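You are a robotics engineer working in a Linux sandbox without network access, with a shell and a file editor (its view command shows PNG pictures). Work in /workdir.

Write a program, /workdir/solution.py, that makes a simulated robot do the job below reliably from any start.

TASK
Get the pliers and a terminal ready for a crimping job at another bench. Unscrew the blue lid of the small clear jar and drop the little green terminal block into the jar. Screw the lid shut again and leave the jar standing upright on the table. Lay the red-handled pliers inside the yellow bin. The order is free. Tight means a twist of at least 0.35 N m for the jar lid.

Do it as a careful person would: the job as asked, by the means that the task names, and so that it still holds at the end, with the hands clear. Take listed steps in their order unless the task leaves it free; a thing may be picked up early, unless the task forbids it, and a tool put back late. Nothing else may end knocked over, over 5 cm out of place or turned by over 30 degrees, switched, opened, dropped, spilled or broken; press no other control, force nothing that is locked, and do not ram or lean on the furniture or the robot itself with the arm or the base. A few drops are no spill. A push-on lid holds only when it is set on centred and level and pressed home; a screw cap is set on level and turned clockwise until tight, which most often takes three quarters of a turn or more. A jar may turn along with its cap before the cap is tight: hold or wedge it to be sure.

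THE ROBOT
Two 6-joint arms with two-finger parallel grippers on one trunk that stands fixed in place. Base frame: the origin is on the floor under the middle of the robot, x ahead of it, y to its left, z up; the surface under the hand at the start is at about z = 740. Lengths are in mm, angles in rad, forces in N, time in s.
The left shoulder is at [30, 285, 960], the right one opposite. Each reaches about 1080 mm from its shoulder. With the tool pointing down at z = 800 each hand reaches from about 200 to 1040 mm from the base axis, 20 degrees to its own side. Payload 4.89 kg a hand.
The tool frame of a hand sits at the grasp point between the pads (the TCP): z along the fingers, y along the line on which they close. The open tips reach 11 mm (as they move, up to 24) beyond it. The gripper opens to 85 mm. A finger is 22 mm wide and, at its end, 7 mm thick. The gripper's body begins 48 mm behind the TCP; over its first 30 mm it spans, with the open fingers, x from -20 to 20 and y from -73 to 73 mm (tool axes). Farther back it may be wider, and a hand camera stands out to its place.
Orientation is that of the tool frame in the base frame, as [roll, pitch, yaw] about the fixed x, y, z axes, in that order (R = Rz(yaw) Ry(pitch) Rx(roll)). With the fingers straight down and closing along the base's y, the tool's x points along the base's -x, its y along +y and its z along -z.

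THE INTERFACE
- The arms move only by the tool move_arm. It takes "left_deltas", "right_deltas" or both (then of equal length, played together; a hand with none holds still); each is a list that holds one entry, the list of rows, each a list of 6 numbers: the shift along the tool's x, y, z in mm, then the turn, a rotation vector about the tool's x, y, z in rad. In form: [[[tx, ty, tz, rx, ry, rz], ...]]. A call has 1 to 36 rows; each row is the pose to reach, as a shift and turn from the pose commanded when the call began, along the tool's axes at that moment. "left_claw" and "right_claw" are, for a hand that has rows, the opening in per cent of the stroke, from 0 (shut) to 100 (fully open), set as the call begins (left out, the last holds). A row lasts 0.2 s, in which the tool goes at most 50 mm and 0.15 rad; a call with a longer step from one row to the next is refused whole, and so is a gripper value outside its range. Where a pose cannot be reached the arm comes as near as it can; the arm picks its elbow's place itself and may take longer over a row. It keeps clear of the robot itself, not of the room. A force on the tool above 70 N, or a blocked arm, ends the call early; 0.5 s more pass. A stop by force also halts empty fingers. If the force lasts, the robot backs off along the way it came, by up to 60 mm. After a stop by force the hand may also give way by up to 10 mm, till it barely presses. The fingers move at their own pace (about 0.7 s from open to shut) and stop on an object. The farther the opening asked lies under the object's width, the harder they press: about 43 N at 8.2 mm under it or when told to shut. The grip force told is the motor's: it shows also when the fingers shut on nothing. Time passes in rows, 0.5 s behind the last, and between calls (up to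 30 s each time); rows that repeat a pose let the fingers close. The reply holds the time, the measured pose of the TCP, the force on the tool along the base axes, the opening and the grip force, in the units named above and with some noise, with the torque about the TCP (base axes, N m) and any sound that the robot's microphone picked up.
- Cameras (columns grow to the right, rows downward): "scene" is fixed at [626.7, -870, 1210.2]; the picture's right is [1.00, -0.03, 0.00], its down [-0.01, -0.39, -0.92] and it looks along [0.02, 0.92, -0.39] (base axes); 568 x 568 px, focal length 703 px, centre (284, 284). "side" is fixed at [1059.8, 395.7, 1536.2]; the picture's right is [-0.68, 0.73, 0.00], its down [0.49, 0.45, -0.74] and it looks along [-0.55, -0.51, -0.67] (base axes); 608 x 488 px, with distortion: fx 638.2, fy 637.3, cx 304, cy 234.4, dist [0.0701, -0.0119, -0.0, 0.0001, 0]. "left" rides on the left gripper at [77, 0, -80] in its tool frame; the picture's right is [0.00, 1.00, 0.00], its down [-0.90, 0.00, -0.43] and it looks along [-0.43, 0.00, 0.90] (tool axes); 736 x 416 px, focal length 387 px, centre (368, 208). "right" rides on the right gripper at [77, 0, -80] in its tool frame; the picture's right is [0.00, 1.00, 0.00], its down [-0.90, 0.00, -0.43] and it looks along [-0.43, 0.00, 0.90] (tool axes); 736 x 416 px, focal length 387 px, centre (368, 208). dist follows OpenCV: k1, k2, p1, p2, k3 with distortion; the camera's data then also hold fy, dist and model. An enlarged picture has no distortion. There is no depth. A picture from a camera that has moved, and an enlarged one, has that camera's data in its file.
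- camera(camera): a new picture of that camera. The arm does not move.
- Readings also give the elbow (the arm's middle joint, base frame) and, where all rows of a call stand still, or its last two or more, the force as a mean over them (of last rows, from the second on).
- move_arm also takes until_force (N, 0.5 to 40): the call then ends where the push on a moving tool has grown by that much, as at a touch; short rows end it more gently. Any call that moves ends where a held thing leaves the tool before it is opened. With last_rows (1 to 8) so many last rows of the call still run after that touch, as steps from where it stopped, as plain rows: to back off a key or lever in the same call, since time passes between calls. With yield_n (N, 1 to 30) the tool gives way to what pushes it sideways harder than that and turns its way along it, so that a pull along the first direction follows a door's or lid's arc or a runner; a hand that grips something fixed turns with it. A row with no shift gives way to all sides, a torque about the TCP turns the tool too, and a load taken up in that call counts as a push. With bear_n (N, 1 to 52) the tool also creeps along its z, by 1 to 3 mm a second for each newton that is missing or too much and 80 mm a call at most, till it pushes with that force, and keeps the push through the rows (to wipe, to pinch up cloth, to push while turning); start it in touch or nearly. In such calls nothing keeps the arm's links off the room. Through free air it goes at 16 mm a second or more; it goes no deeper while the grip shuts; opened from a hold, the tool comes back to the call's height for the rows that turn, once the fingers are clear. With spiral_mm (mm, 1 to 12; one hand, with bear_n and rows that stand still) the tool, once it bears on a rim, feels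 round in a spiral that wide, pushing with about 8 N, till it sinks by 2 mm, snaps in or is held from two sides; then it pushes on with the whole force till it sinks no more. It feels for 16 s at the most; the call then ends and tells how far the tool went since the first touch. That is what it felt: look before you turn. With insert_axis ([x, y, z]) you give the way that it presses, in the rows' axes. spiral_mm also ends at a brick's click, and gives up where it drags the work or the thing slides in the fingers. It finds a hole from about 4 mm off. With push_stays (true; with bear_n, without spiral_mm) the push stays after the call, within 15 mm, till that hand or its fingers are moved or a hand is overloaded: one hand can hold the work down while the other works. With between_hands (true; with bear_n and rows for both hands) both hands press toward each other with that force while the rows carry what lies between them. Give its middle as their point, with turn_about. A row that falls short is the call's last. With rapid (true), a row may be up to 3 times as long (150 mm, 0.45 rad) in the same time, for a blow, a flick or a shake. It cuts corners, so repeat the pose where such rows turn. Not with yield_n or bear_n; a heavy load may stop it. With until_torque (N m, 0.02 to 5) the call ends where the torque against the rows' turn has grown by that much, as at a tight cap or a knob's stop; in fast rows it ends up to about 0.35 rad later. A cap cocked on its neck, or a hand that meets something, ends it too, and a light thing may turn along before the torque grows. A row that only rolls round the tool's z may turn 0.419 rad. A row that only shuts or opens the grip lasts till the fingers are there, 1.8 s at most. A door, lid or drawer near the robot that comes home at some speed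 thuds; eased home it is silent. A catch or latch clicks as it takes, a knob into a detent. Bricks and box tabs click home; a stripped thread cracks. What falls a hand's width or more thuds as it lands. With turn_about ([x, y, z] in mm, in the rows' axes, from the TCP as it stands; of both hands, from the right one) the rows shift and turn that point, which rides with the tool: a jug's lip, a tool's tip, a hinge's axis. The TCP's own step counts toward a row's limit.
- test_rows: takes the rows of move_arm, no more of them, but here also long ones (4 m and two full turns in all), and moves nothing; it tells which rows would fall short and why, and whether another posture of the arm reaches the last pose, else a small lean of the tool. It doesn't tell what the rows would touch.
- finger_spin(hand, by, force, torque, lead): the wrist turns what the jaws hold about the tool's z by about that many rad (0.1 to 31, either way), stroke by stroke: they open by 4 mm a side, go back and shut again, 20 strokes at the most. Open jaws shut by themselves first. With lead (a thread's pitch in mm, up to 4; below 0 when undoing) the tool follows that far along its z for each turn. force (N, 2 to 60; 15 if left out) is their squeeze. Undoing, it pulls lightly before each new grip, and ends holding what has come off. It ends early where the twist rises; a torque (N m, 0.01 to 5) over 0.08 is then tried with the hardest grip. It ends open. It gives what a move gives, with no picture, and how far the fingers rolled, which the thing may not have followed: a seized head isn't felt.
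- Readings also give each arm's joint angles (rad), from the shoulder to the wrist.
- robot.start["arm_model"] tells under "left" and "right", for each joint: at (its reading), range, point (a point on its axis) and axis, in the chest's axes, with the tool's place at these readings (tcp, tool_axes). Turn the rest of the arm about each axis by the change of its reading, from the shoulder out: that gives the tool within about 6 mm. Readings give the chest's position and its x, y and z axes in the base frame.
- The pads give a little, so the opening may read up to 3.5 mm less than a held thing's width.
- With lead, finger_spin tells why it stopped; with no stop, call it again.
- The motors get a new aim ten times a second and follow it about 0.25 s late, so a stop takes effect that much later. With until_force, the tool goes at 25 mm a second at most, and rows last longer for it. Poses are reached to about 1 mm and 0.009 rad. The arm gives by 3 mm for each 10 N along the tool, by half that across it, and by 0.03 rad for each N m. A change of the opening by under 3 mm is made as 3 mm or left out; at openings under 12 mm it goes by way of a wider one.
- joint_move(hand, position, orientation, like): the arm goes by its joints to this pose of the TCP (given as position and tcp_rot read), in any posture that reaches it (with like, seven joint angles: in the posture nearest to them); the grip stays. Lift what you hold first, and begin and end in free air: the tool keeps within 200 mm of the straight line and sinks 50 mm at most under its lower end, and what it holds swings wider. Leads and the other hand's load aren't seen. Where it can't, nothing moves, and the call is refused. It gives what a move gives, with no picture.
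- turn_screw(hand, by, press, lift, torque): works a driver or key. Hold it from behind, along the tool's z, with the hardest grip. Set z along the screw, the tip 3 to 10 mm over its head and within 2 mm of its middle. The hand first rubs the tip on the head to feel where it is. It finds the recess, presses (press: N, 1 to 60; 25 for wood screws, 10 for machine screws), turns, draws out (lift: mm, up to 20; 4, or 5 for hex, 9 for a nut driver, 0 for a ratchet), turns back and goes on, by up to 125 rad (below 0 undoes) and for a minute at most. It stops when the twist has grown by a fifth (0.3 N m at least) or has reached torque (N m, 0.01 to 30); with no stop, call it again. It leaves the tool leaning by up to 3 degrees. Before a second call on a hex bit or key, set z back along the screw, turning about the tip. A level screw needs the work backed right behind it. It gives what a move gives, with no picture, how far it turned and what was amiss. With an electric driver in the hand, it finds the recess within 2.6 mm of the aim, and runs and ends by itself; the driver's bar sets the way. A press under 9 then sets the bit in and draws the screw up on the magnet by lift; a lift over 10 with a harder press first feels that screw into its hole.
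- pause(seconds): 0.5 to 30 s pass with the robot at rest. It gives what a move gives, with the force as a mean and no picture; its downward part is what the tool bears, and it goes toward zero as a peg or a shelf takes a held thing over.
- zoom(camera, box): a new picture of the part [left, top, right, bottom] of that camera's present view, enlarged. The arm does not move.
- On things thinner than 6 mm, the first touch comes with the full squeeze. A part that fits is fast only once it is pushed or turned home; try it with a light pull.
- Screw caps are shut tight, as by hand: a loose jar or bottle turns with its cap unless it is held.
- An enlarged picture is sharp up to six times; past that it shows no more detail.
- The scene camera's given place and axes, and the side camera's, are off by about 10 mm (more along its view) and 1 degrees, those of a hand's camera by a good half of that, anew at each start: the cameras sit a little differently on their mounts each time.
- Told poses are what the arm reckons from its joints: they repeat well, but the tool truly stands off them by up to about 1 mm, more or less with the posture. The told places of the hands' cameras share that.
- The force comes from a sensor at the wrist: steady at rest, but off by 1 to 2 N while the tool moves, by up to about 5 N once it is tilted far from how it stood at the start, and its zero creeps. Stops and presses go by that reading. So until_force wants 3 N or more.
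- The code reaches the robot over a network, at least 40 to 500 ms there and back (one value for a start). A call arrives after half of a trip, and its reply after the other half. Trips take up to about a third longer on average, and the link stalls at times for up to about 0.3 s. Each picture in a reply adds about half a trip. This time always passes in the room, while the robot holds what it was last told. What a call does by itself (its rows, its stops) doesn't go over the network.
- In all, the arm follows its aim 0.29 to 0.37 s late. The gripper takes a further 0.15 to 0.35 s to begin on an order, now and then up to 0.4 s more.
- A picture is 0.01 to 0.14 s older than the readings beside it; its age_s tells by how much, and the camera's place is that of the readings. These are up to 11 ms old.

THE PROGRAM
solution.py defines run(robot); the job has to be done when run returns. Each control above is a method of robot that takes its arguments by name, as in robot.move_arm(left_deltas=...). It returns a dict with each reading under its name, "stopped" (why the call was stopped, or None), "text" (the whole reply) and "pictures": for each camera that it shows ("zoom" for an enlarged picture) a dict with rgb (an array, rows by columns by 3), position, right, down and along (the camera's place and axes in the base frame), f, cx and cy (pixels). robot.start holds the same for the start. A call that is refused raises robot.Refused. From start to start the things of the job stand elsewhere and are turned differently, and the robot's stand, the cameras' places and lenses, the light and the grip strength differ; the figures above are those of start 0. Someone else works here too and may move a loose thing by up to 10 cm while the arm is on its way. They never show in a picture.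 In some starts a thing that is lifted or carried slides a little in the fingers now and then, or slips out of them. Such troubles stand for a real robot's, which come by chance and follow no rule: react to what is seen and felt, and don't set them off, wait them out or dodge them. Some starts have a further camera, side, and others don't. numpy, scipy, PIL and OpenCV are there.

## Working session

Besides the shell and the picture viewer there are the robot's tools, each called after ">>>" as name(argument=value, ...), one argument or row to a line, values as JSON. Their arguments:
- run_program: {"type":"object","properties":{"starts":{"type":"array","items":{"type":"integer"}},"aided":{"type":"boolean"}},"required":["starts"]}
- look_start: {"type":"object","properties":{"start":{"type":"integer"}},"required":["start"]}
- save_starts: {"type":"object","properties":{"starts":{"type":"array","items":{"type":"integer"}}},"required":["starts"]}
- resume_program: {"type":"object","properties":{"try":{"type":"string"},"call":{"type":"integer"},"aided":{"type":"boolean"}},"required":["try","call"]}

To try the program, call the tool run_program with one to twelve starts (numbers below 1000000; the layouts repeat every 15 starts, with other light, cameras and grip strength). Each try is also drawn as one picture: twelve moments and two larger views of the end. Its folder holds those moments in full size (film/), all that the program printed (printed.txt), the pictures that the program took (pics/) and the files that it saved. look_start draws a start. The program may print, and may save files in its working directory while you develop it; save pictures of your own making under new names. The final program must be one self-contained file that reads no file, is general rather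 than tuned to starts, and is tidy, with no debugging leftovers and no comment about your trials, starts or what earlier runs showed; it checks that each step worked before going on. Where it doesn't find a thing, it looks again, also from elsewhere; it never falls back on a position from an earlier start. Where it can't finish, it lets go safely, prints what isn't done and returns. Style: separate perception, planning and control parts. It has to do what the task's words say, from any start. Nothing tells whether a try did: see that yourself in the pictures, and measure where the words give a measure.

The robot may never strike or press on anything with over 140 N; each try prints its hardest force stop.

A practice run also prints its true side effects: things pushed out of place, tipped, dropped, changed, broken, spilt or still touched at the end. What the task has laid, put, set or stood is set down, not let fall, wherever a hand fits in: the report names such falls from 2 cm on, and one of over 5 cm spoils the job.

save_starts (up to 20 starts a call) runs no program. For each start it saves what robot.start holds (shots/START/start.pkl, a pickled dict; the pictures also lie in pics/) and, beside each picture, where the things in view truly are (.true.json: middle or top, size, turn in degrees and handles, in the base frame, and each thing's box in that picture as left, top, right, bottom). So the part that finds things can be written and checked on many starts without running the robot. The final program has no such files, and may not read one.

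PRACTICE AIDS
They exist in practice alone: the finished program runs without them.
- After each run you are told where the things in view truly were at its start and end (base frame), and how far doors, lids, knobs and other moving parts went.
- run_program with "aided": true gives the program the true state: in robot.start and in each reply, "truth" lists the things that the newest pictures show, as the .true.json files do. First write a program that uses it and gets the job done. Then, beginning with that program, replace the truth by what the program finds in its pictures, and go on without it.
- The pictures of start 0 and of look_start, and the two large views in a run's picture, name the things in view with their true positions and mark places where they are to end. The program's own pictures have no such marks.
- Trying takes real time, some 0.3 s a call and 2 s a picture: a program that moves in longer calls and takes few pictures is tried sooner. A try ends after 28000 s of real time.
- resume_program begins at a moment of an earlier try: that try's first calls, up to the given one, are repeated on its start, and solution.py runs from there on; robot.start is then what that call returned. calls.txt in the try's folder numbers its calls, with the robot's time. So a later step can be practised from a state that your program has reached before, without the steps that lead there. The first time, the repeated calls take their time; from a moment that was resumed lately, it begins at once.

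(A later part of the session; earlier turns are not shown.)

View /workdir/dev/m_scene.png

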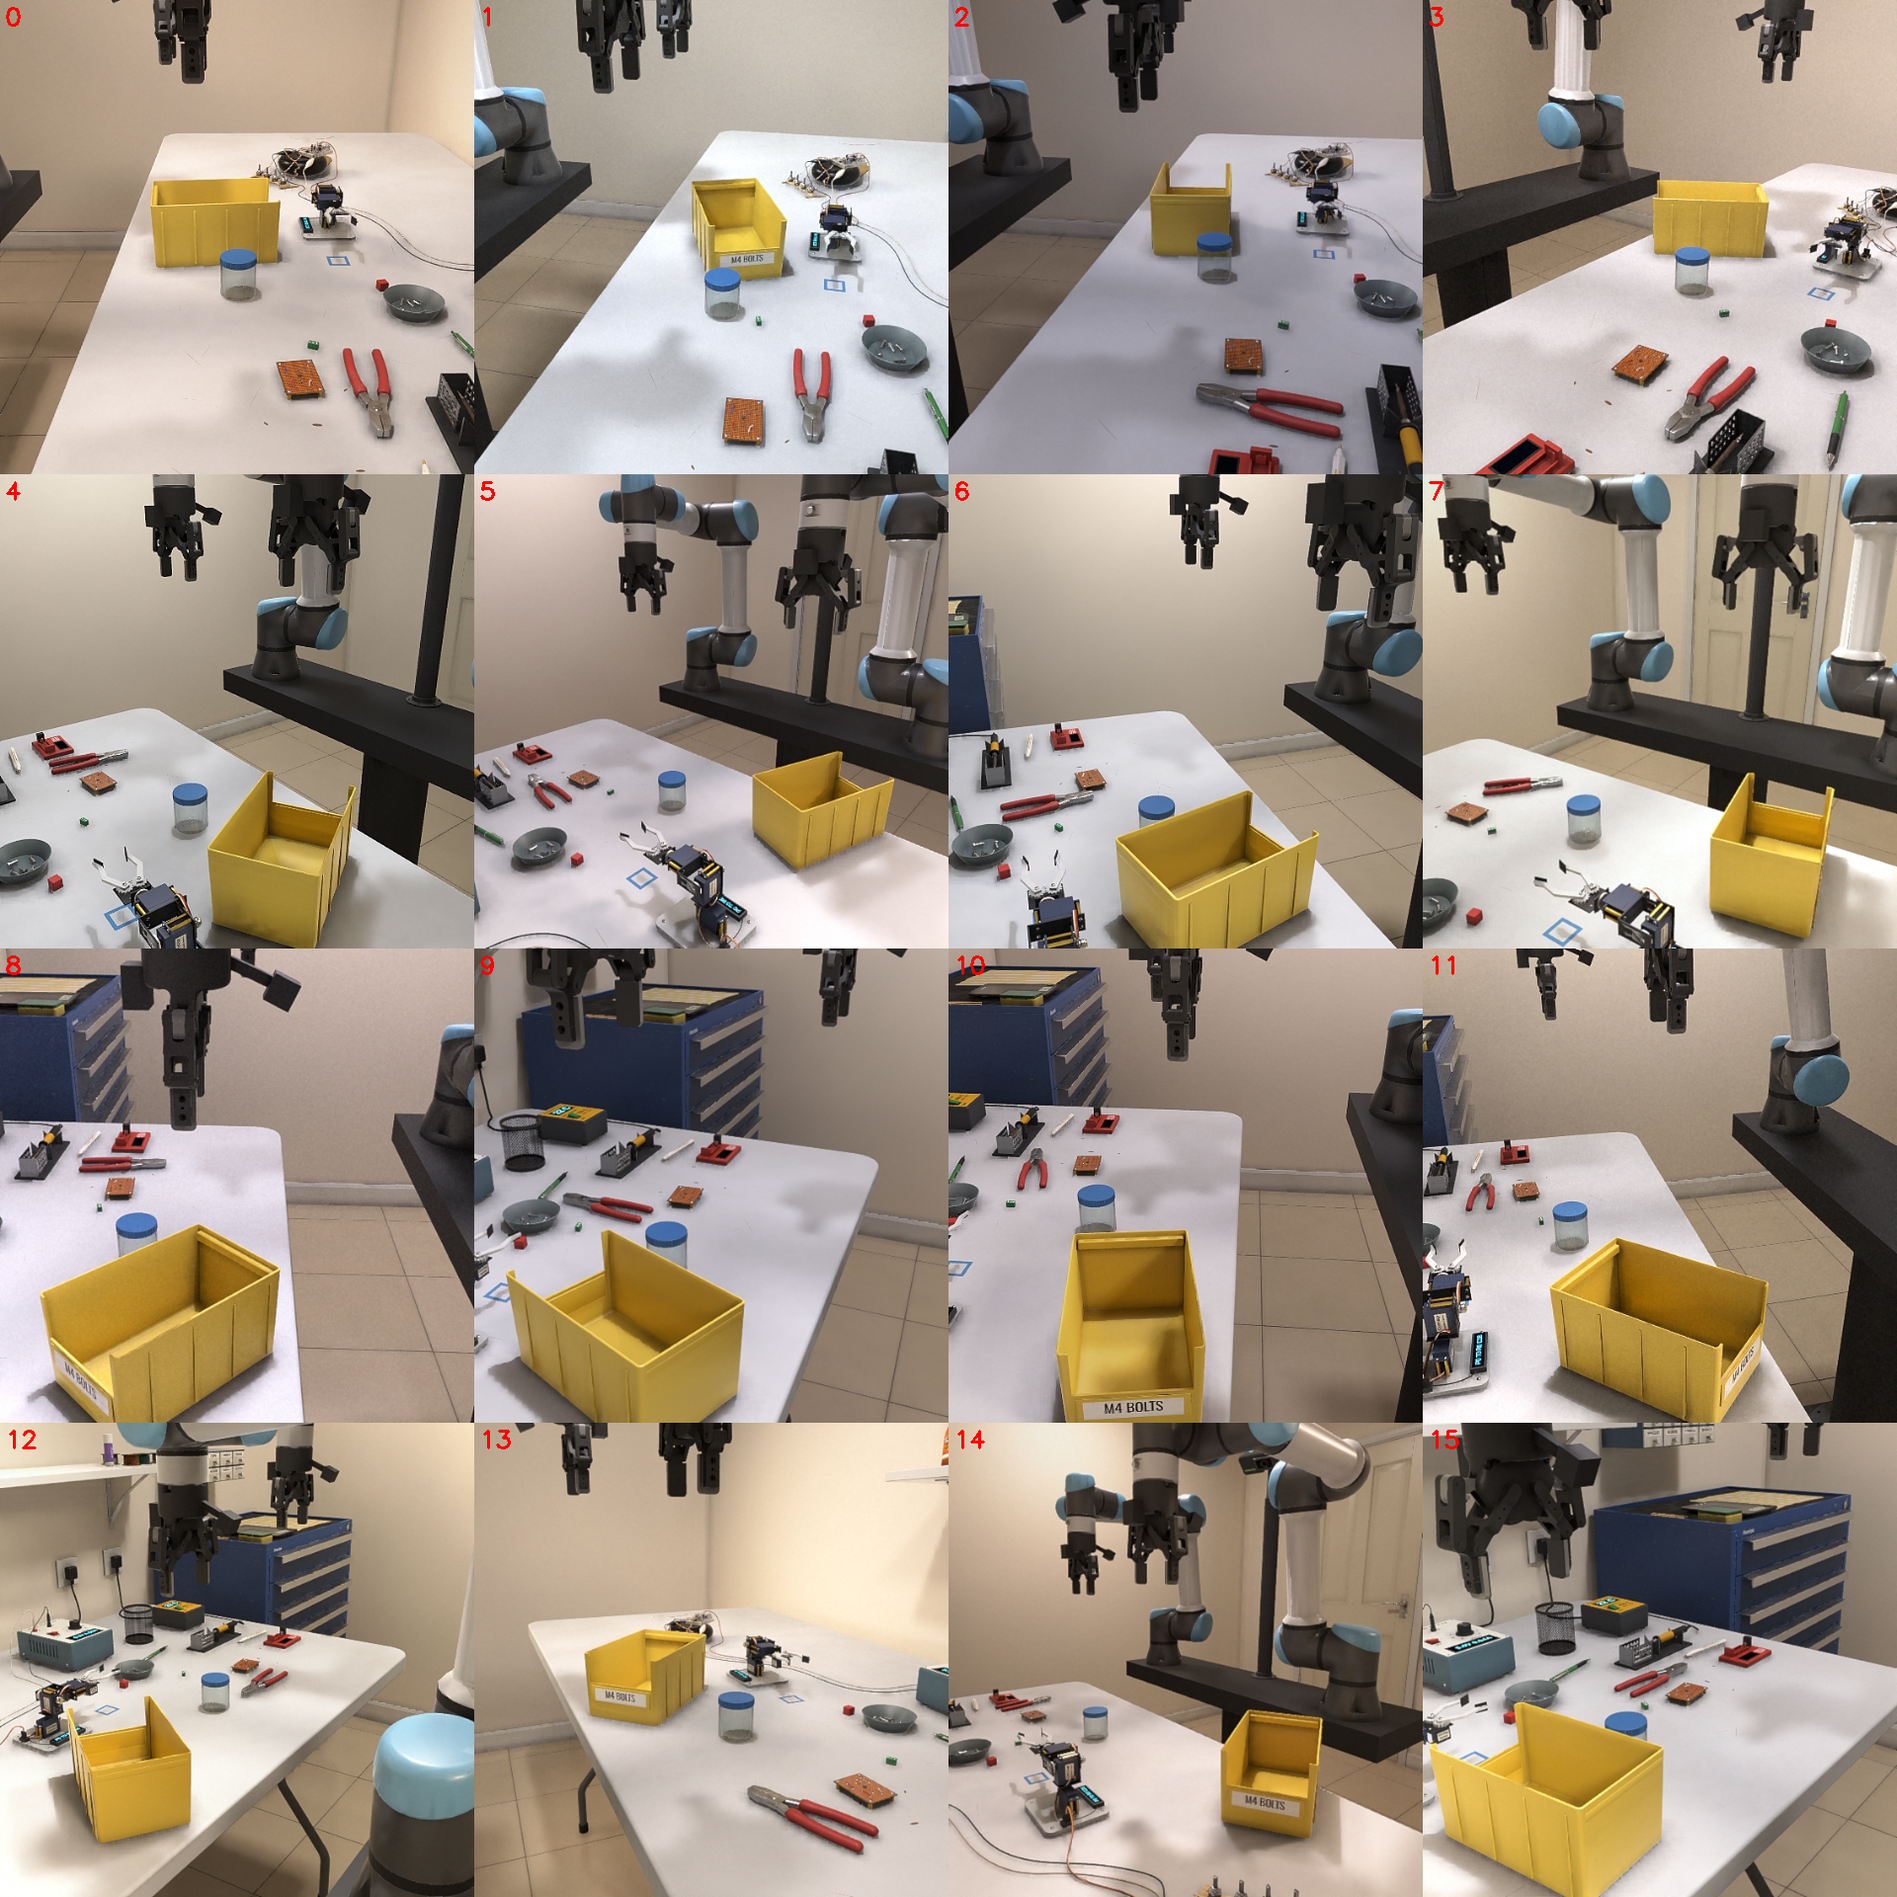

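View /workdir/dev/m_right.png

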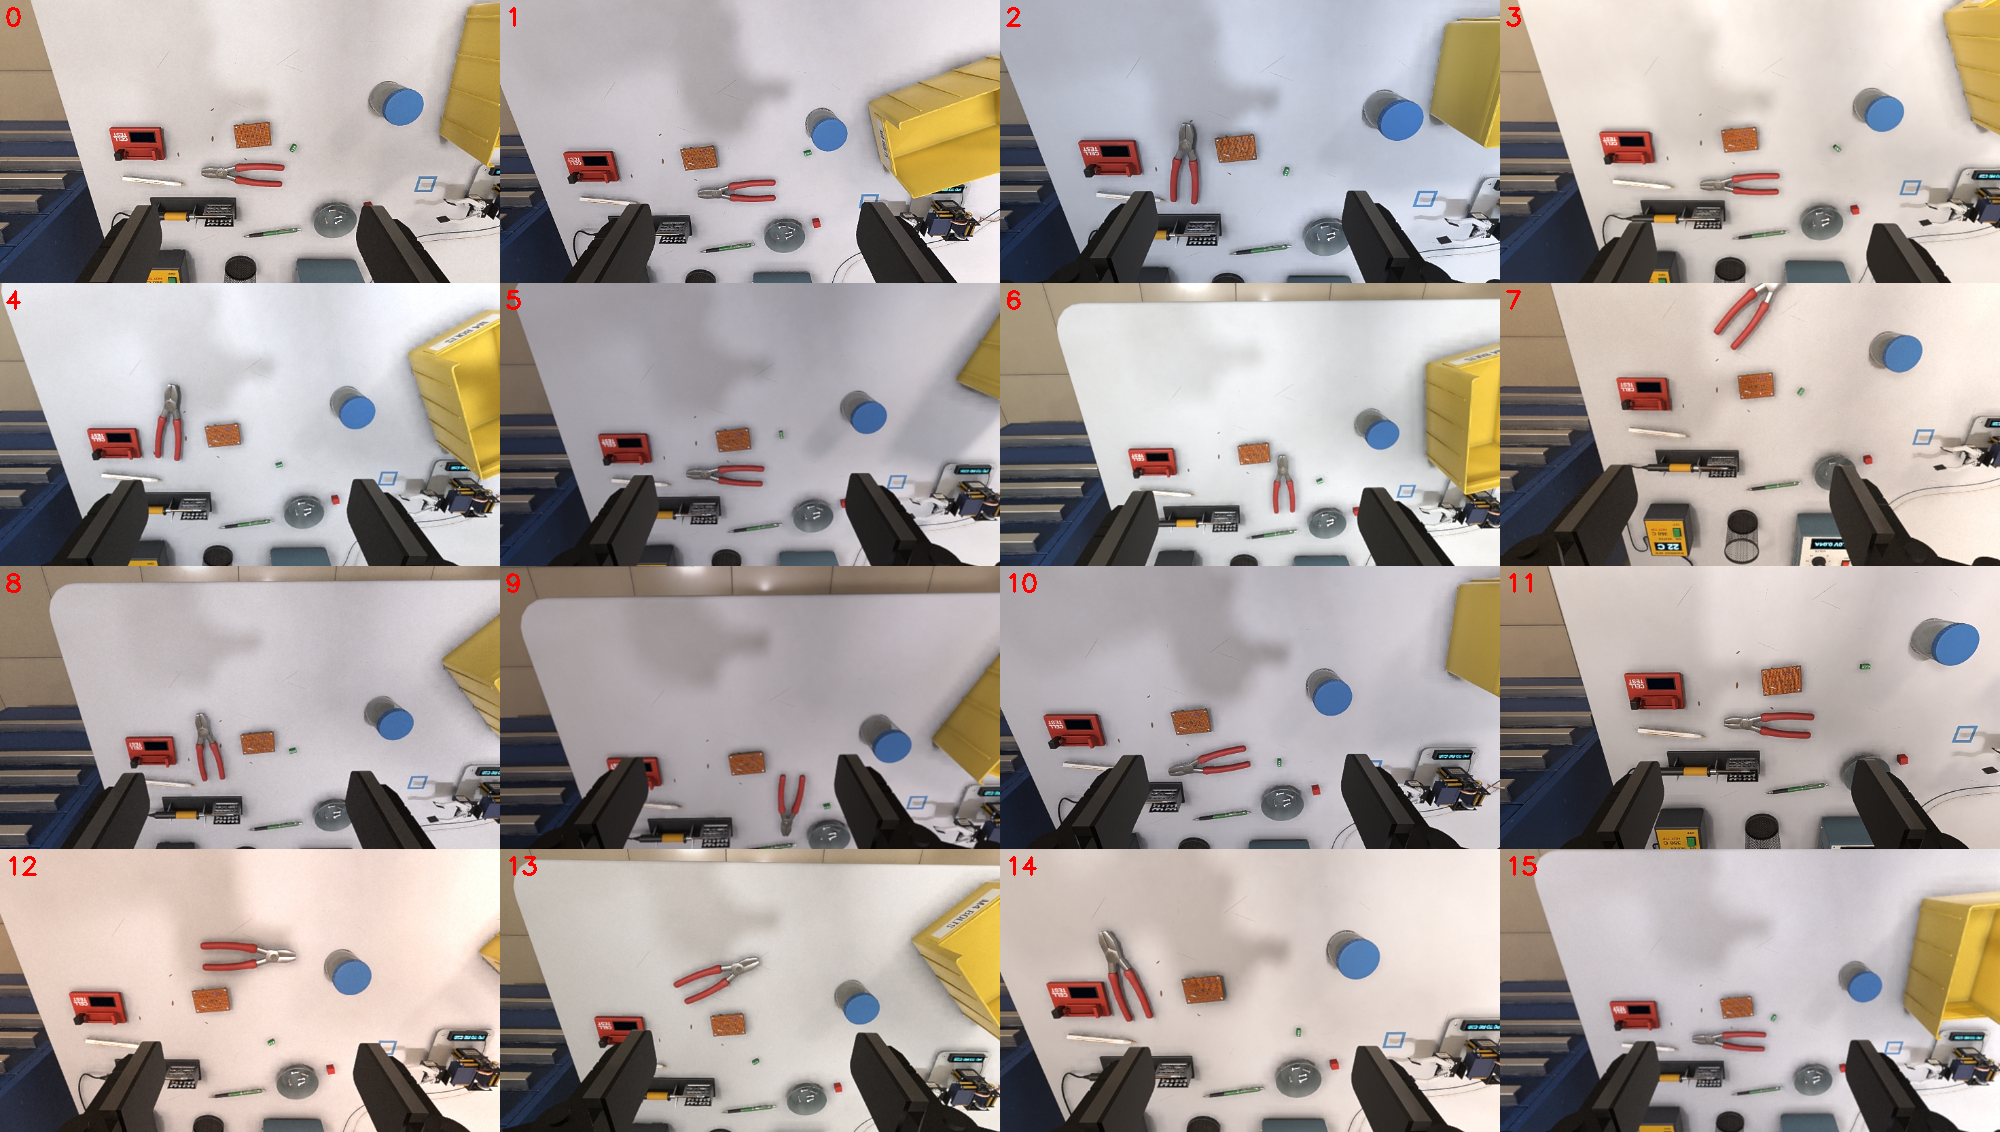

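View /workdir/dev/m_left.png

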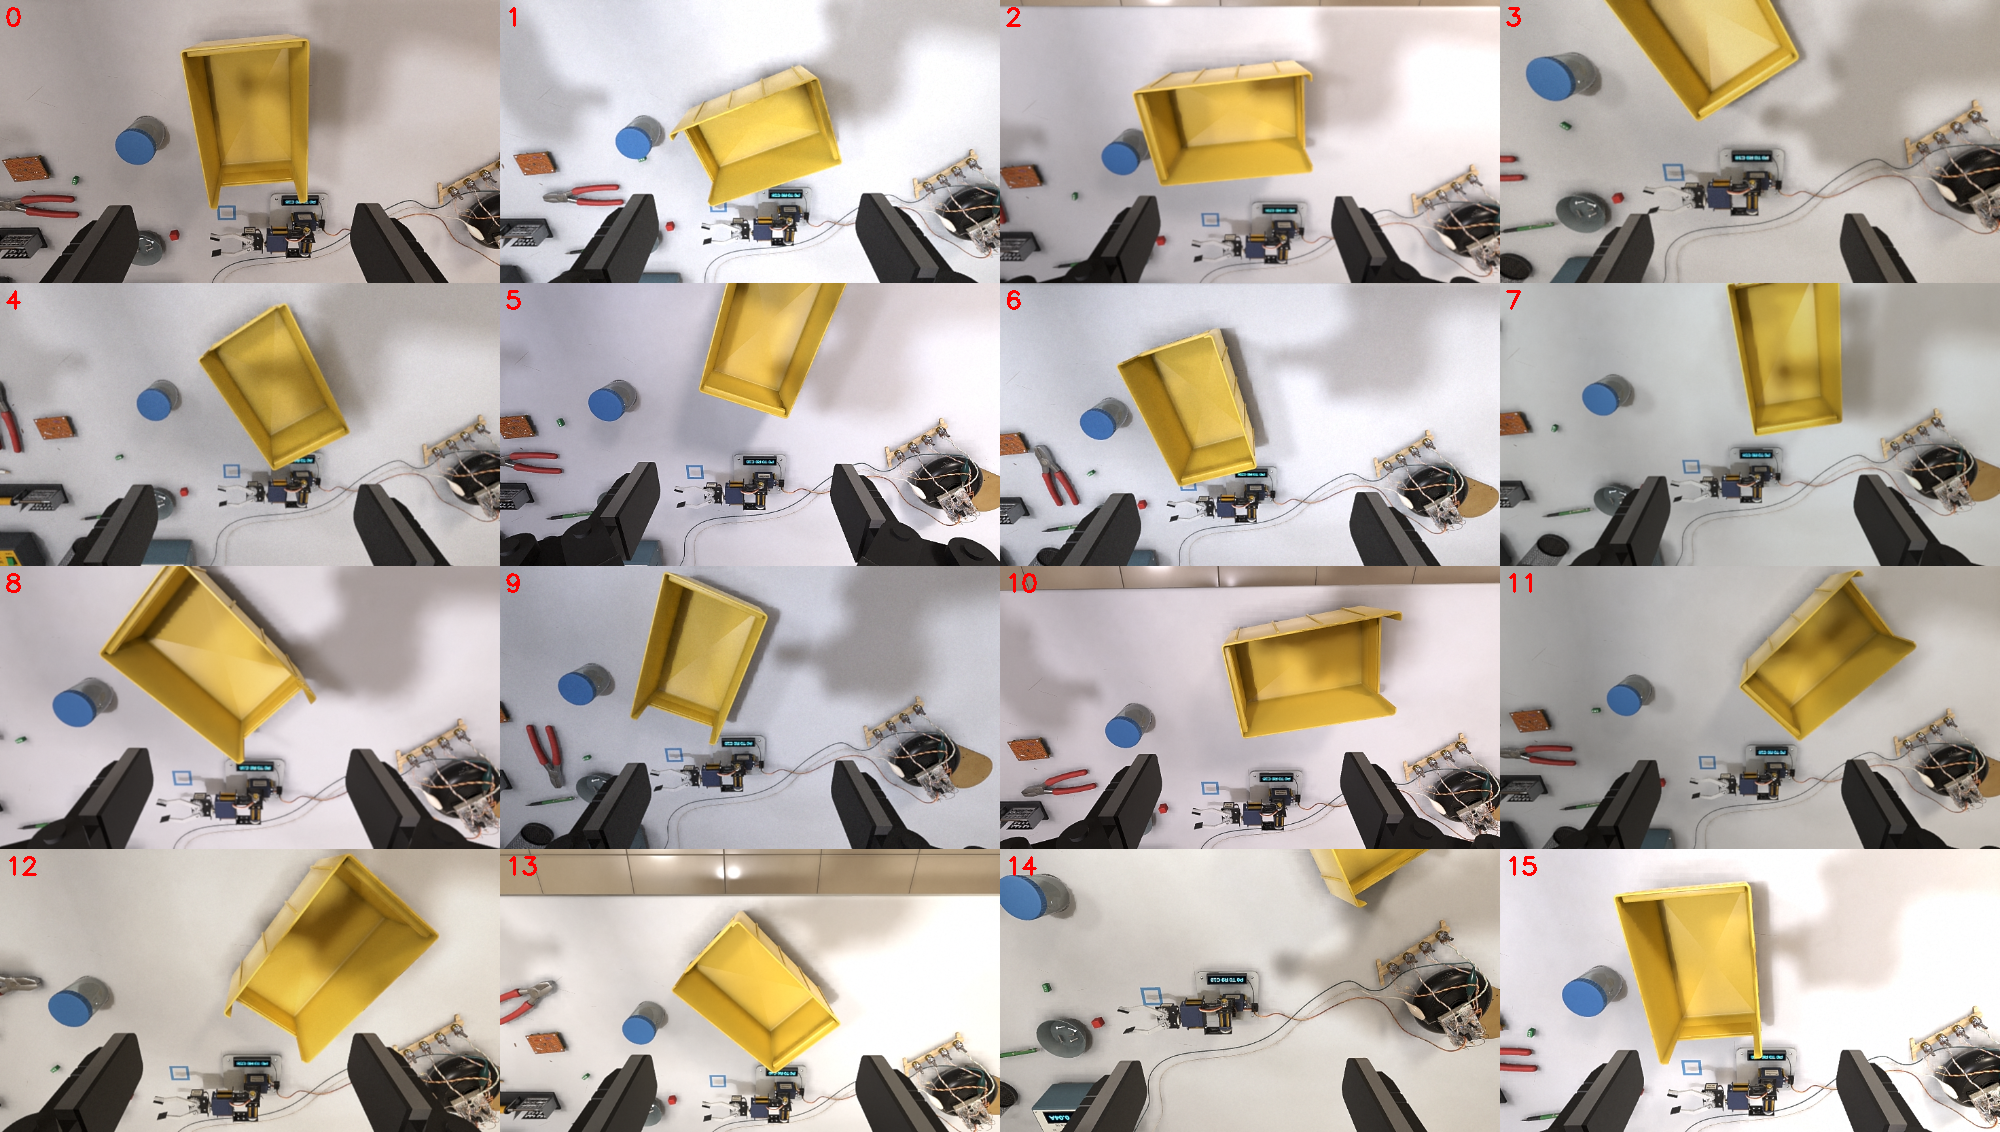

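```bash
cd /workdir; cat > dev/lib.py <<'E'
import numpy as np, pickle, os
from scipy.spatial.transform import Rotation as Rot
def pose(r,h):
    return np.array(r[h+'_position'],float), Rot.from_euler('xyz',r[h+'_tcp_rot']).as_matrix()
def down(yaw):
    return Rot.from_euler('z',yaw).as_matrix()@np.diag([-1.,1,-1])
class R:
    def __init__(s,robot):
        s.robot=robot; s.r=robot.start; s.n=0
    def keep(s,r):
        if 'left_position' in r: s.r=r
        return r
    def rows(s,h,p,Rm,step=40,ang=0.13):
        p0,R0=pose(s.r,h)
        d=R0.T@(np.array(p,float)-p0); w=Rot.from_matrix(R0.T@Rm).as_rotvec()
        n=max(1,int(np.ceil(max(np.linalg.norm(d)/step,np.linalg.norm(w)/ang))))
        return [list(map(float,np.r_[d,w]*(i+1)/n)) for i in range(n)]
    def go(s,h,p,Rm,claw=None,step=40,ang=0.13,**kw):
        rows=s.rows(h,p,Rm,step,ang)
        if len(rows)>36:
            s.keep(s.robot.move_arm(**{h+'_deltas':[rows[:30]]}))
            return s.go(h,p,Rm,claw,step,ang,**kw)
        a={h+'_deltas':[rows]}
        if claw is not None: a[h+'_claw']=claw
        return s.keep(s.robot.move_arm(**a,**kw))
    def rel(s,h,rows,claw=None,**kw):
        a={h+'_deltas':[[list(map(float,r)) for r in rows]]}
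        if claw is not None: a[h+'_claw']=claw
        return s.keep(s.robot.move_arm(**a,**kw))
def show(tag,r):
    print('---',tag,'stopped=',r.get('stopped'),'pics',list(r.get('pictures',{})))
    print(r['text'])
E
cat > solution.py <<'E'
import sys, os
sys.path.insert(0,'/workdir/dev')
import numpy as np, pickle
from lib import *
def run(robot):
    print(os.getcwd(), os.listdir('.'), [a for a in dir(robot) if not a.startswith('_')])
    b=R(robot)
    r=robot.zoom(camera='scene',box=[120,0,320,130]); show('zoom',r); print(r.keys(), {k:(v if k!='rgb' else v.shape) for k,v in r['pictures']['zoom'].items()})
    r=b.go('right',[650,-60,900],down(0)); show('mv',r); print(r.keys())
    r=robot.camera(camera='right'); show('cam',r); print(r.keys())
    r=robot.zoom(camera='scene',box=[180,60,400,380])
    r=robot.zoom(camera='side',box=[180,100,420,400])
    r=b.go('right',[790,-230,860],down(0)); show('mv',r)
    r=robot.camera(camera='right')
    r=b.go('right',[650,-150,860],down(np.pi/2),claw=35); show('mv',r)
    r=robot.zoom(camera='scene',box=[160,80,440,400])
    r=b.go('right',[650,-150,860],down(np.pi/2),claw=100); show('mv',r)
    r=robot.zoom(camera='scene',box=[160,80,440,400])
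    r=b.go('right',[650,-150,860],down(0),claw=100); show('mv',r)
    r=robot.zoom(camera='scene',box=[160,80,440,400])
    r=b.go('left',[630,185,1000],down(0),claw=100); show('mv',r)
    r=robot.camera(camera='left')
    r=robot.test_rows(right_deltas=[[[-500,0,0,0,0,0]]]); print(r)
    r=robot.test_rows(right_deltas=[[[-50,0,0,0,0,0]]]); print(r)
E
```

```text
(no output)
```

>>> run_program(
  starts=[0],
  aided=true,
)

```text
start 0: the program ran to its end; ended at 22 s after 17 calls; force stops 0; side effects: none; picture: runs/002_start0/film.png
truly, at the start (base frame, mm): parts jar middle [650.0, 0.0, 775.0], turned -90.0 degrees; terminal block middle [755.0, -163.0, 745.0], turned 156.0 degrees; pliers middle [807.0, -266.0, 748.0], turned -94.0 degrees; parts bin middle [607.0, 185.0, 802.0], turned 95.0 degrees; jar lid middle [650.0, 0.0, 807.0], turned -90.0 degrees; claw finger middle [825.0, 146.0, 828.0], turned to 17.5 degrees (shut 0.0, open 35.0); stripboard middle [725.0, -245.0, 748.0], turned -84.0 degrees; claw boom middle [836.0, 238.0, 826.0], turned to -0.0 degrees (shut -25.0, open 50.0); claw wrist middle [839.0, 185.0, 815.0], turned to 0.0 degrees (shut -75.0, open 75.0); claw thumb middle [865.0, 146.0, 828.0], turned to 17.5 degrees (shut 0.0, open 35.0); claw turntable middle [841.0, 285.0, 815.0], turned to -0.0 degrees (shut -75.0, open 75.0)
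truly, at the end (base frame, mm): parts jar middle [650.0, 0.0, 775.0], turned -90.0 degrees; terminal block middle [755.0, -163.0, 745.0], turned 156.0 degrees; pliers middle [807.0, -266.0, 748.0], turned -94.0 degrees; parts bin middle [607.0, 185.0, 802.0], turned 95.0 degrees; jar lid middle [650.0, 0.0, 807.0], turned -90.0 degrees; stripboard middle [725.0, -245.0, 748.0], turned -84.0 degrees; claw finger middle [825.0, 146.0, 828.0], turned to 17.5 degrees (shut 0.0, open 35.0); claw boom middle [836.0, 238.0, 826.0], turned to -0.0 degrees (shut -25.0, open 50.0); claw wrist middle [839.0, 185.0, 815.0], turned to 0.0 degrees (shut -75.0, open 75.0); claw thumb middle [865.0, 146.0, 828.0], turned to 17.5 degrees (shut 0.0, open 35.0); small bolt middle [911.0, -65.0, 747.0], turned -82.0 degrees; claw turntable middle [841.0, 285.0, 815.0], turned to -0.0 degrees (shut -75.0, open 75.0); small bolt middle [917.0, -43.0, 747.0], turned 70.0 degrees; screw dish middle [930.0, -60.0, 753.0], turned -90.0 degrees; small bolt middle [931.0, -49.0, 747.0], turned 110.0 degrees; test cube middle [900.0, 15.0, 748.0], turned -78.0 degrees
truly, parts that move: claw finger turns from 0 (shut) to 35 (open) degrees: 17.5 at the start, 17.5 to 17.5 on the way, 17.5 at the end; claw boom turns from -25 (shut) to 50 (open) degrees: -0 at the start, -0 to -0 on the way, -0 at the end; claw wrist turns from -75 (shut) to 75 (open) degrees: 0 at the start, 0 to 0 on the way, 0 at the end; claw thumb turns from 0 (shut) to 35 (open) degrees: 17.5 at the start, 17.5 to 17.5 on the way, 17.5 at the end; claw turntable turns from -75 (shut) to 75 (open) degrees: -0 at the start, -0 to -0 on the way, -0 at the end
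: '', 'truth': [{'name': 'parts jar', 'centre': [650.0, 0.0, 775.0], 'size': [60.0, 60.0, 70.0], 'yaw': -90.0, 'tilt': 0, 'foot_top_z': [740.0, 810.0]}, {'name': 'terminal block', 'centre': [755.0, -163.0, 745.0], 'size': [15.0, 8.0, 10.0], 'yaw': 156.0, 'tilt': 0, 'foot_top_z': [740.0, 750.0]}, {'name': 'pliers', 'centre': [807.0, -266.0, 748.0], 'size': [173.0, 40.0, 16.0], 'yaw': -94.0, 'tilt': 1, 'foot_top_z': [738.0, 757.0], 'handles': [[818.0, -226.0, 747.0]]}, {'name': 'parts bin', 'centre': [607.0, 185.0, 802.0], 'size': [150.0, 235.0, 125.0], 'yaw': 95.0, 'tilt': 0, 'foot_top_z': [740.0, 865.0], 'handles': [[721.0, 194.0, 805.0]]}, {'name': 'jar lid', 'centre': [650.0, 0.0, 807.0], 'size': [61.0, 60.0, 12.0], 'yaw': -90.0, 'tilt': 0, 'foot_top_z': [801.0, 813.0]}, {'name': 'stripboard', 'centre': [725.0, -245.0, 748.0], 'size': [70.0, 50.0, 15.0], 'yaw': -84.0, 'tilt': 0, 'foot_top_z': [740.0, 755.0]}, {'name': 'claw finger', 'centre': [825.0, 146.0, 828.0], 'moves': 'turns', 'axis': [0.0, 0.0, -1.0], 'pivot': [835.0, 179.0, 826.0], 'now': 17.5, 'shut_open': [0.0, 35.0]}, {'name': 'claw boom', 'centre': [836.0, 238.0, 826.0], 'moves': 'turns', 'axis': [-1.0, 0.0, 0.0], 'pivot': [845.0, 285.0, 826.0], 'now': -0.0, 'shut_open': [-25.0, 50.0]}, {'name': 'claw wrist', 'centre': [839.0, 185.0, 815.0], 'moves': 'turns', 'axis': [0.0, -1.0, 0.0], 'pivot': [845.0, 285.0, 826.0], 'now': 0.0, 'shut_open': [-75.0, 75.0]}, {'name': 'claw thumb', 'centre': [865.0, 146.0, 828.0], 'moves': 'turns', 'axis': [0.0, 0.0, 1.0], 'pivot': [855.0, 179.0, 826.0], 'now': 17.5, 'shut_open': [0.0, 35.0]}, {'name': 'small bolt', 'centre': [911.0, -65.0, 747.0], 'size': [17.0, 8.0, 7.0], 'yaw': -82.0, 'tilt': 0, 'foot_top_z': [744.0, 751.0]}, {'name': 'claw turntable', 'centre': [841.0, 285.0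, 815.0], 'moves': 'turns', 'axis': [0.0, 0.0, 1.0], 'pivot': [845.0, 285.0, 790.0], 'now': -0.0, 'shut_open': [-75.0, 75.0]}, {'name': 'small bolt', 'centre': [917.0, -43.0, 747.0], 'size': [17.0, 8.0, 7.0], 'yaw': 70.0, 'tilt': 0, 'foot_top_z': [744.0, 751.0]}, {'name': 'screw dish', 'centre': [930.0, -60.0, 753.0], 'size': [96.0, 96.0, 25.0], 'yaw': -90.0, 'tilt': 0, 'foot_top_z': [740.0, 765.0]}, {'name': 'small bolt', 'centre': [931.0, -49.0, 747.0], 'size': [17.0, 8.0, 7.0], 'yaw': 110.0, 'tilt': 0, 'foot_top_z': [744.0, 751.0]}, {'name': 'test cube', 'centre': [900.0, 15.0, 748.0], 'size': [16.0, 16.0, 16.0], 'yaw': -78.0, 'tilt': 0, 'foot_top_z': [740.0, 756.0]}], 'pictures': {}}
```

```bash
cd /workdir; ls -R runs/002_start0; cat runs/002_start0/calls.txt; cut -c1-420 runs/002_start0/printed.txt | head -90;  cut -c1-600 runs/002_start0/printed.txt | tail -3
```

```text
runs/002_start0:
calls.txt
film
film.png
pics
printed.txt
solution.py

runs/002_start0/film:
00_0s.png
01_0s.png
02_7s.png
03_7s.png
04_7s.png
05_14s.png
06_14s.png
07_20s.png
08_20s.png
09_20s.png
10_22s.png
11_22s.png

runs/002_start0/pics:
000_left.json
000_left.png
000_right.json
000_right.png
000_scene.json
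000_scene.png
000_side.json
000_side.png
001_zoom.json
001_zoom.png
003_right.json
003_right.png
004_zoom.json
004_zoom.png
005_zoom.json
005_zoom.png
008_right.json
008_right.png
010_zoom.json
010_zoom.png
013_zoom.json
013_zoom.png
015_zoom.json
015_zoom.png
018_left.json
018_left.png
1 0.3 s zoom
2 3.1 s move_arm
3 3.5 s camera
4 4.0 s zoom
5 4.6 s zoom
6 7.0 s move_arm
7 7.3 s camera
8 11.2 s move_arm
9 11.6 s zoom
10 13.7 s move_arm
11 14.1 s zoom
12 17.9 s move_arm
13 18.2 s zoom
14 20.3 s move_arm
15 20.6 s camera
16 21.2 s test_rows
17 21.6 s test_rows
/workdir/runs/002_start0 ['.link', 'solution.py', 'printed.txt', 'pics'] ['Refused', 'start']
--- zoom stopped= None pics ['zoom']
2.84 times; it has an f, cx and cy of its own
dict_keys(['stopped', 'text', '2.84 times; it has an f, cx and cy of its own', 'truth', 'pictures']) {'position': array([ 626.7, -870. , 1210.2]), 'right': array([ 0.9997, -0.0264,  0.    ]), 'down': array([-0.0102, -0.3867, -0.9222]), 'along': array([ 0.0244,  0.9218, -0.3868]), 'f': 1997.8, 'cx': 465.8, 'cy': 806.6, 'age_s': 0.03, 'rgb': (568, 568, 3)}
--- mv stopped= None pics []
time_s: 3.1
left_position: [531.7, 177.7, 1115.1]
left_tcp_rot: [-3.142, 0.0, 3.14]
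left_contact_force: [-0.1, 0.0, 0.0]
left_wrist_torque: [0.0, 0.0, 0.0]
left_finger_gap: 85.3
left_gripper_force: 0.0
left_joint angles: [0.22, 0.052, 0.0, 1.588, 1.641, 1.571, 0.218]
left_elbow: [79.9, 408.1, 1383.8]
right_position: [650.0, -60.2, 900.0]
right_tcp_rot: [-3.14, -0.002, -3.141]
right_contact_force: [0.0, -0.1, 0.2]
right_wrist_torque: [0.01, -0.02, 0.0]
right_finger_gap: 85.3
right_gripper_force: 0.0
right_joint angles: [0.353, 0.567, 0.0, 1.47, 2.035, 1.573, 0.354]
right_elbow: [272.0, -334.0, 1318.0]
right joints allow a turn about the tool's z of: [2.618, -3.316]
chest position: [-0.1, 0.1, 959.9]
chest axes: [[1.0, 0.0001, 0.0], [-0.0001, 1.0, 0.0], [0.0, 0.0, 1.0]]
dict_keys(['stopped', 'text', 'time_s', 'left_position', 'left_tcp_rot', 'left_contact_force', 'left_wrist_torque', 'left_finger_gap', 'left_gripper_force', 'left_joint angles', 'left_elbow', 'right_position', 'right_tcp_rot', 'right_contact_force', 'right_wrist_torque', 'right_finger_gap', 'right_gripper_force', 'right_joint angles', 'right_elbow', "right joints allow a turn about the tool's z of", 'chest position',
--- cam stopped= None pics ['right']
taken
dict_keys(['stopped', 'text', 'taken', 'truth', 'pictures'])
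--- mv stopped= None pics []
time_s: 7.0
left_position: [531.8, 177.5, 1115.2]
left_tcp_rot: [-3.142, 0.0, 3.14]
left_contact_force: [-0.1, 0.0, 0.0]
left_wrist_torque: [0.0, -0.01, 0.01]
left_finger_gap: 85.3
left_gripper_force: 0.0
left_joint angles: [0.22, 0.052, 0.0, 1.588, 1.641, 1.571, 0.218]
left_elbow: [79.9, 408.1, 1383.8]
right_position: [790.0, -230.2, 859.6]
right_tcp_rot: [3.14, -0.002, -3.141]
right_contact_force: [-0.1, 0.3, 0.1]
right_wrist_torque: [-0.04, -0.01, -0.01]
right_finger_gap: 85.3
right_gripper_force: 0.0
right_joint angles: [0.075, 0.749, 0.0, 1.271, 2.018, 1.569, 0.075]
right_elbow: [348.0, -390.9, 1271.1]
right joints allow a turn about the tool's z of: [2.967, -3.142]
chest position: [0.0, 0.0, 959.9]
chest axes: [[1.0, -0.0001, 0.0], [0.0001, 1.0, 0.0], [0.0, 0.0, 1.0]]
--- mv stopped= None pics []
time_s: 11.2
left_position: [531.7, 177.7, 1115.1]
left_tcp_rot: [-3.142, 0.0, 3.14]
left_contact_force: [0.0, -0.2, 0.1]
left_wrist_torque: [0.03, 0.0, 0.01]
left_finger_gap: 85.3
left_gripper_force: 0.1
left_joint angles: [0.22, 0.052, 0.0, 1.588, 1.641, 1.571, 0.218]
left_elbow: [79.9, 408.1, 1383.8]
right_position: [650.6, -149.3, 859.9]
right_tcp_rot: [-3.133, -0.002, -1.571]
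right_contact_force: [0.2, 0.1, 0.0]
right_wrist_torque: [-0.03, 0.03, -0.01]
right_finger_gap: 29.9
right_gripper_force: 0.0
right_joint angles: [0.223, 0.527, 0.0, 1.658, 2.194, 1.574, -1.347]
right_elbow: [267.1, -365.9, 1327.1]
right joints allow a turn about the tool's z of: [4.363, -1.571]
chest position: [-0.1, 0.0, 959.9]
chest axes: [[1.0, 0.0, 0.0], [0.0, 1.0, 0.0], [0.0, 0.0, 1.0]]
--- mv stopped= None pics []
time_s: 13.7
left_position: [531.7, 177.6, 1115.2]
left_tcp_rot: [-3.142, 0.0, 3.14]
left_contact_force: [0.0, 0.0, 0.1]
left_wrist_torque: [0.0, 0.0, 0.01]
left_finger_gap: 85.3
left_gripper_force: 0.1
left_joint angles: [0.22, 0.052, 0.0, 1.588, 1.641, 1.571, 0.218]
left_elbow: [79.9, 408.1, 1383.8]
right_position: [649.8, -150.4, 860.0]
right_tcp_rot: [3.14, 0.0, -1.573]
right_contact_force: [0.1, 0.4, -0.4]
right_wrist_torque: [-0.08, 0.01, -0.02]
right_finger_gap: 85.3
right_gripper_force: 0.2
right_joint angles: [0.222, 0.527, 0.0, 1.655, 2.182, 1.571, -1.349]
right_elbow: [267.1, -365.9, 1327.1]
right joints allow a turn about the tool's z of: [4.363, -1.571]
chest axes: [[1.0, 0.0, -0.0001], [0.0, 1.0, 0.0], [0.0001, 0.0, 1.0]]
{'stopped': None, 'text': 'right hand would fall short: row 1 (row 1: joint 3 at its end (1 is at the shoulder); short by 216.0 mm and 0.0 rad; no clear posture reaches the last pose from here)', 'right hand would fall short': 'row 1 (row 1: joint 3 at its end (1 is at the shoulder); short by 216.0 mm and 0.0 rad; no clear posture reaches the last pose from here)', 'truth': [{'name': 'parts jar', 'centre': [650.0, 0.0, 775.0], 'size': [60.0, 60.0, 70.0], 'yaw': -90.0, 'tilt': 0, 'foot_top_z': [740.0, 810.0]}, {'name': 'terminal block', 'centre': [755.0, -163.0, 745.0], 'size': [15.0, 8.0, 10.0
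{'stopped': None, 'text': 'every row is in reach', 'every row is in reach': '', 'truth': [{'name': 'parts jar', 'centre': [650.0, 0.0, 775.0], 'size': [60.0, 60.0, 70.0], 'yaw': -90.0, 'tilt': 0, 'foot_top_z': [740.0, 810.0]}, {'name': 'terminal block', 'centre': [755.0, -163.0, 745.0], 'size': [15.0, 8.0, 10.0], 'yaw': 156.0, 'tilt': 0, 'foot_top_z': [740.0, 750.0]}, {'name': 'pliers', 'centre': [807.0, -266.0, 748.0], 'size': [173.0, 40.0, 16.0], 'yaw': -94.0, 'tilt': 1, 'foot_top_z': [738.0, 757.0], 'handles': [[818.0, -226.0, 747.0]]}, {'name': 'parts bin', 'centre': [607.0, 185.0, 802.0],
```

View /workdir/runs/002_start0/film.png

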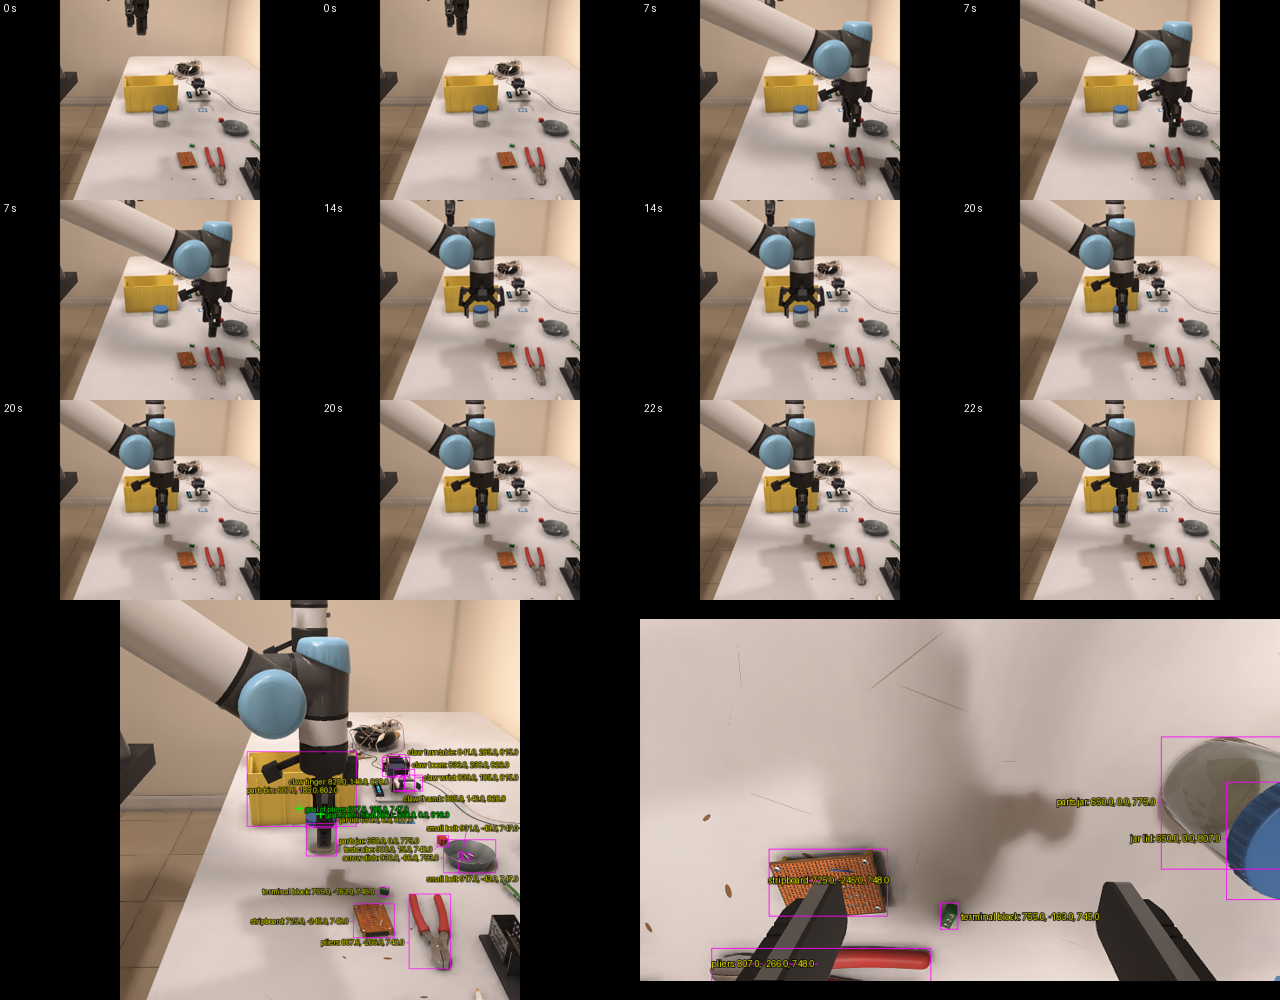

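```bash
cd /workdir; cat > dev/mont.py <<'E'
import sys, cv2, numpy as np, os
out=sys.argv[1]; cols=int(sys.argv[2]); W=int(sys.argv[3]); fs=sys.argv[4:]
ims=[]
for f in fs:
    im=cv2.imread(f); h,w=im.shape[:2]
    im=cv2.resize(im,(W,int(h*W/w)),interpolation=cv2.INTER_AREA if W<w else cv2.INTER_CUBIC)
    p=f.split('/')
    cv2.putText(im,(p[-3] if len(p)>2 else '')+' '+p[-1][:-4],(4,16),0,0.5,(0,0,255),1)
    ims.append(im)
while len(ims)%cols: ims.append(np.zeros_like(ims[-1]))
rows=[]
for i in range(0,len(ims),cols):
    H=max(x.shape[0] for x in ims[i:i+cols])
    rows.append(np.hstack([np.pad(x,((0,H-x.shape[0]),(0,0),(0,0))) for x in ims[i:i+cols]]))
cv2.imwrite(out,np.vstack(rows))
E
P=runs/002_start0/pics; python3 dev/mont.py dev/a.png 3 600 $P/001_zoom.png $P/004_zoom.png $P/005_zoom.png $P/010_zoom.png $P/013_zoom.png $P/015_zoom.png;  python3 dev/mont.py dev/b.png 2 900 $P/003_right.png $P/008_right.png $P/018_left.png
```

```text
(no output)
```

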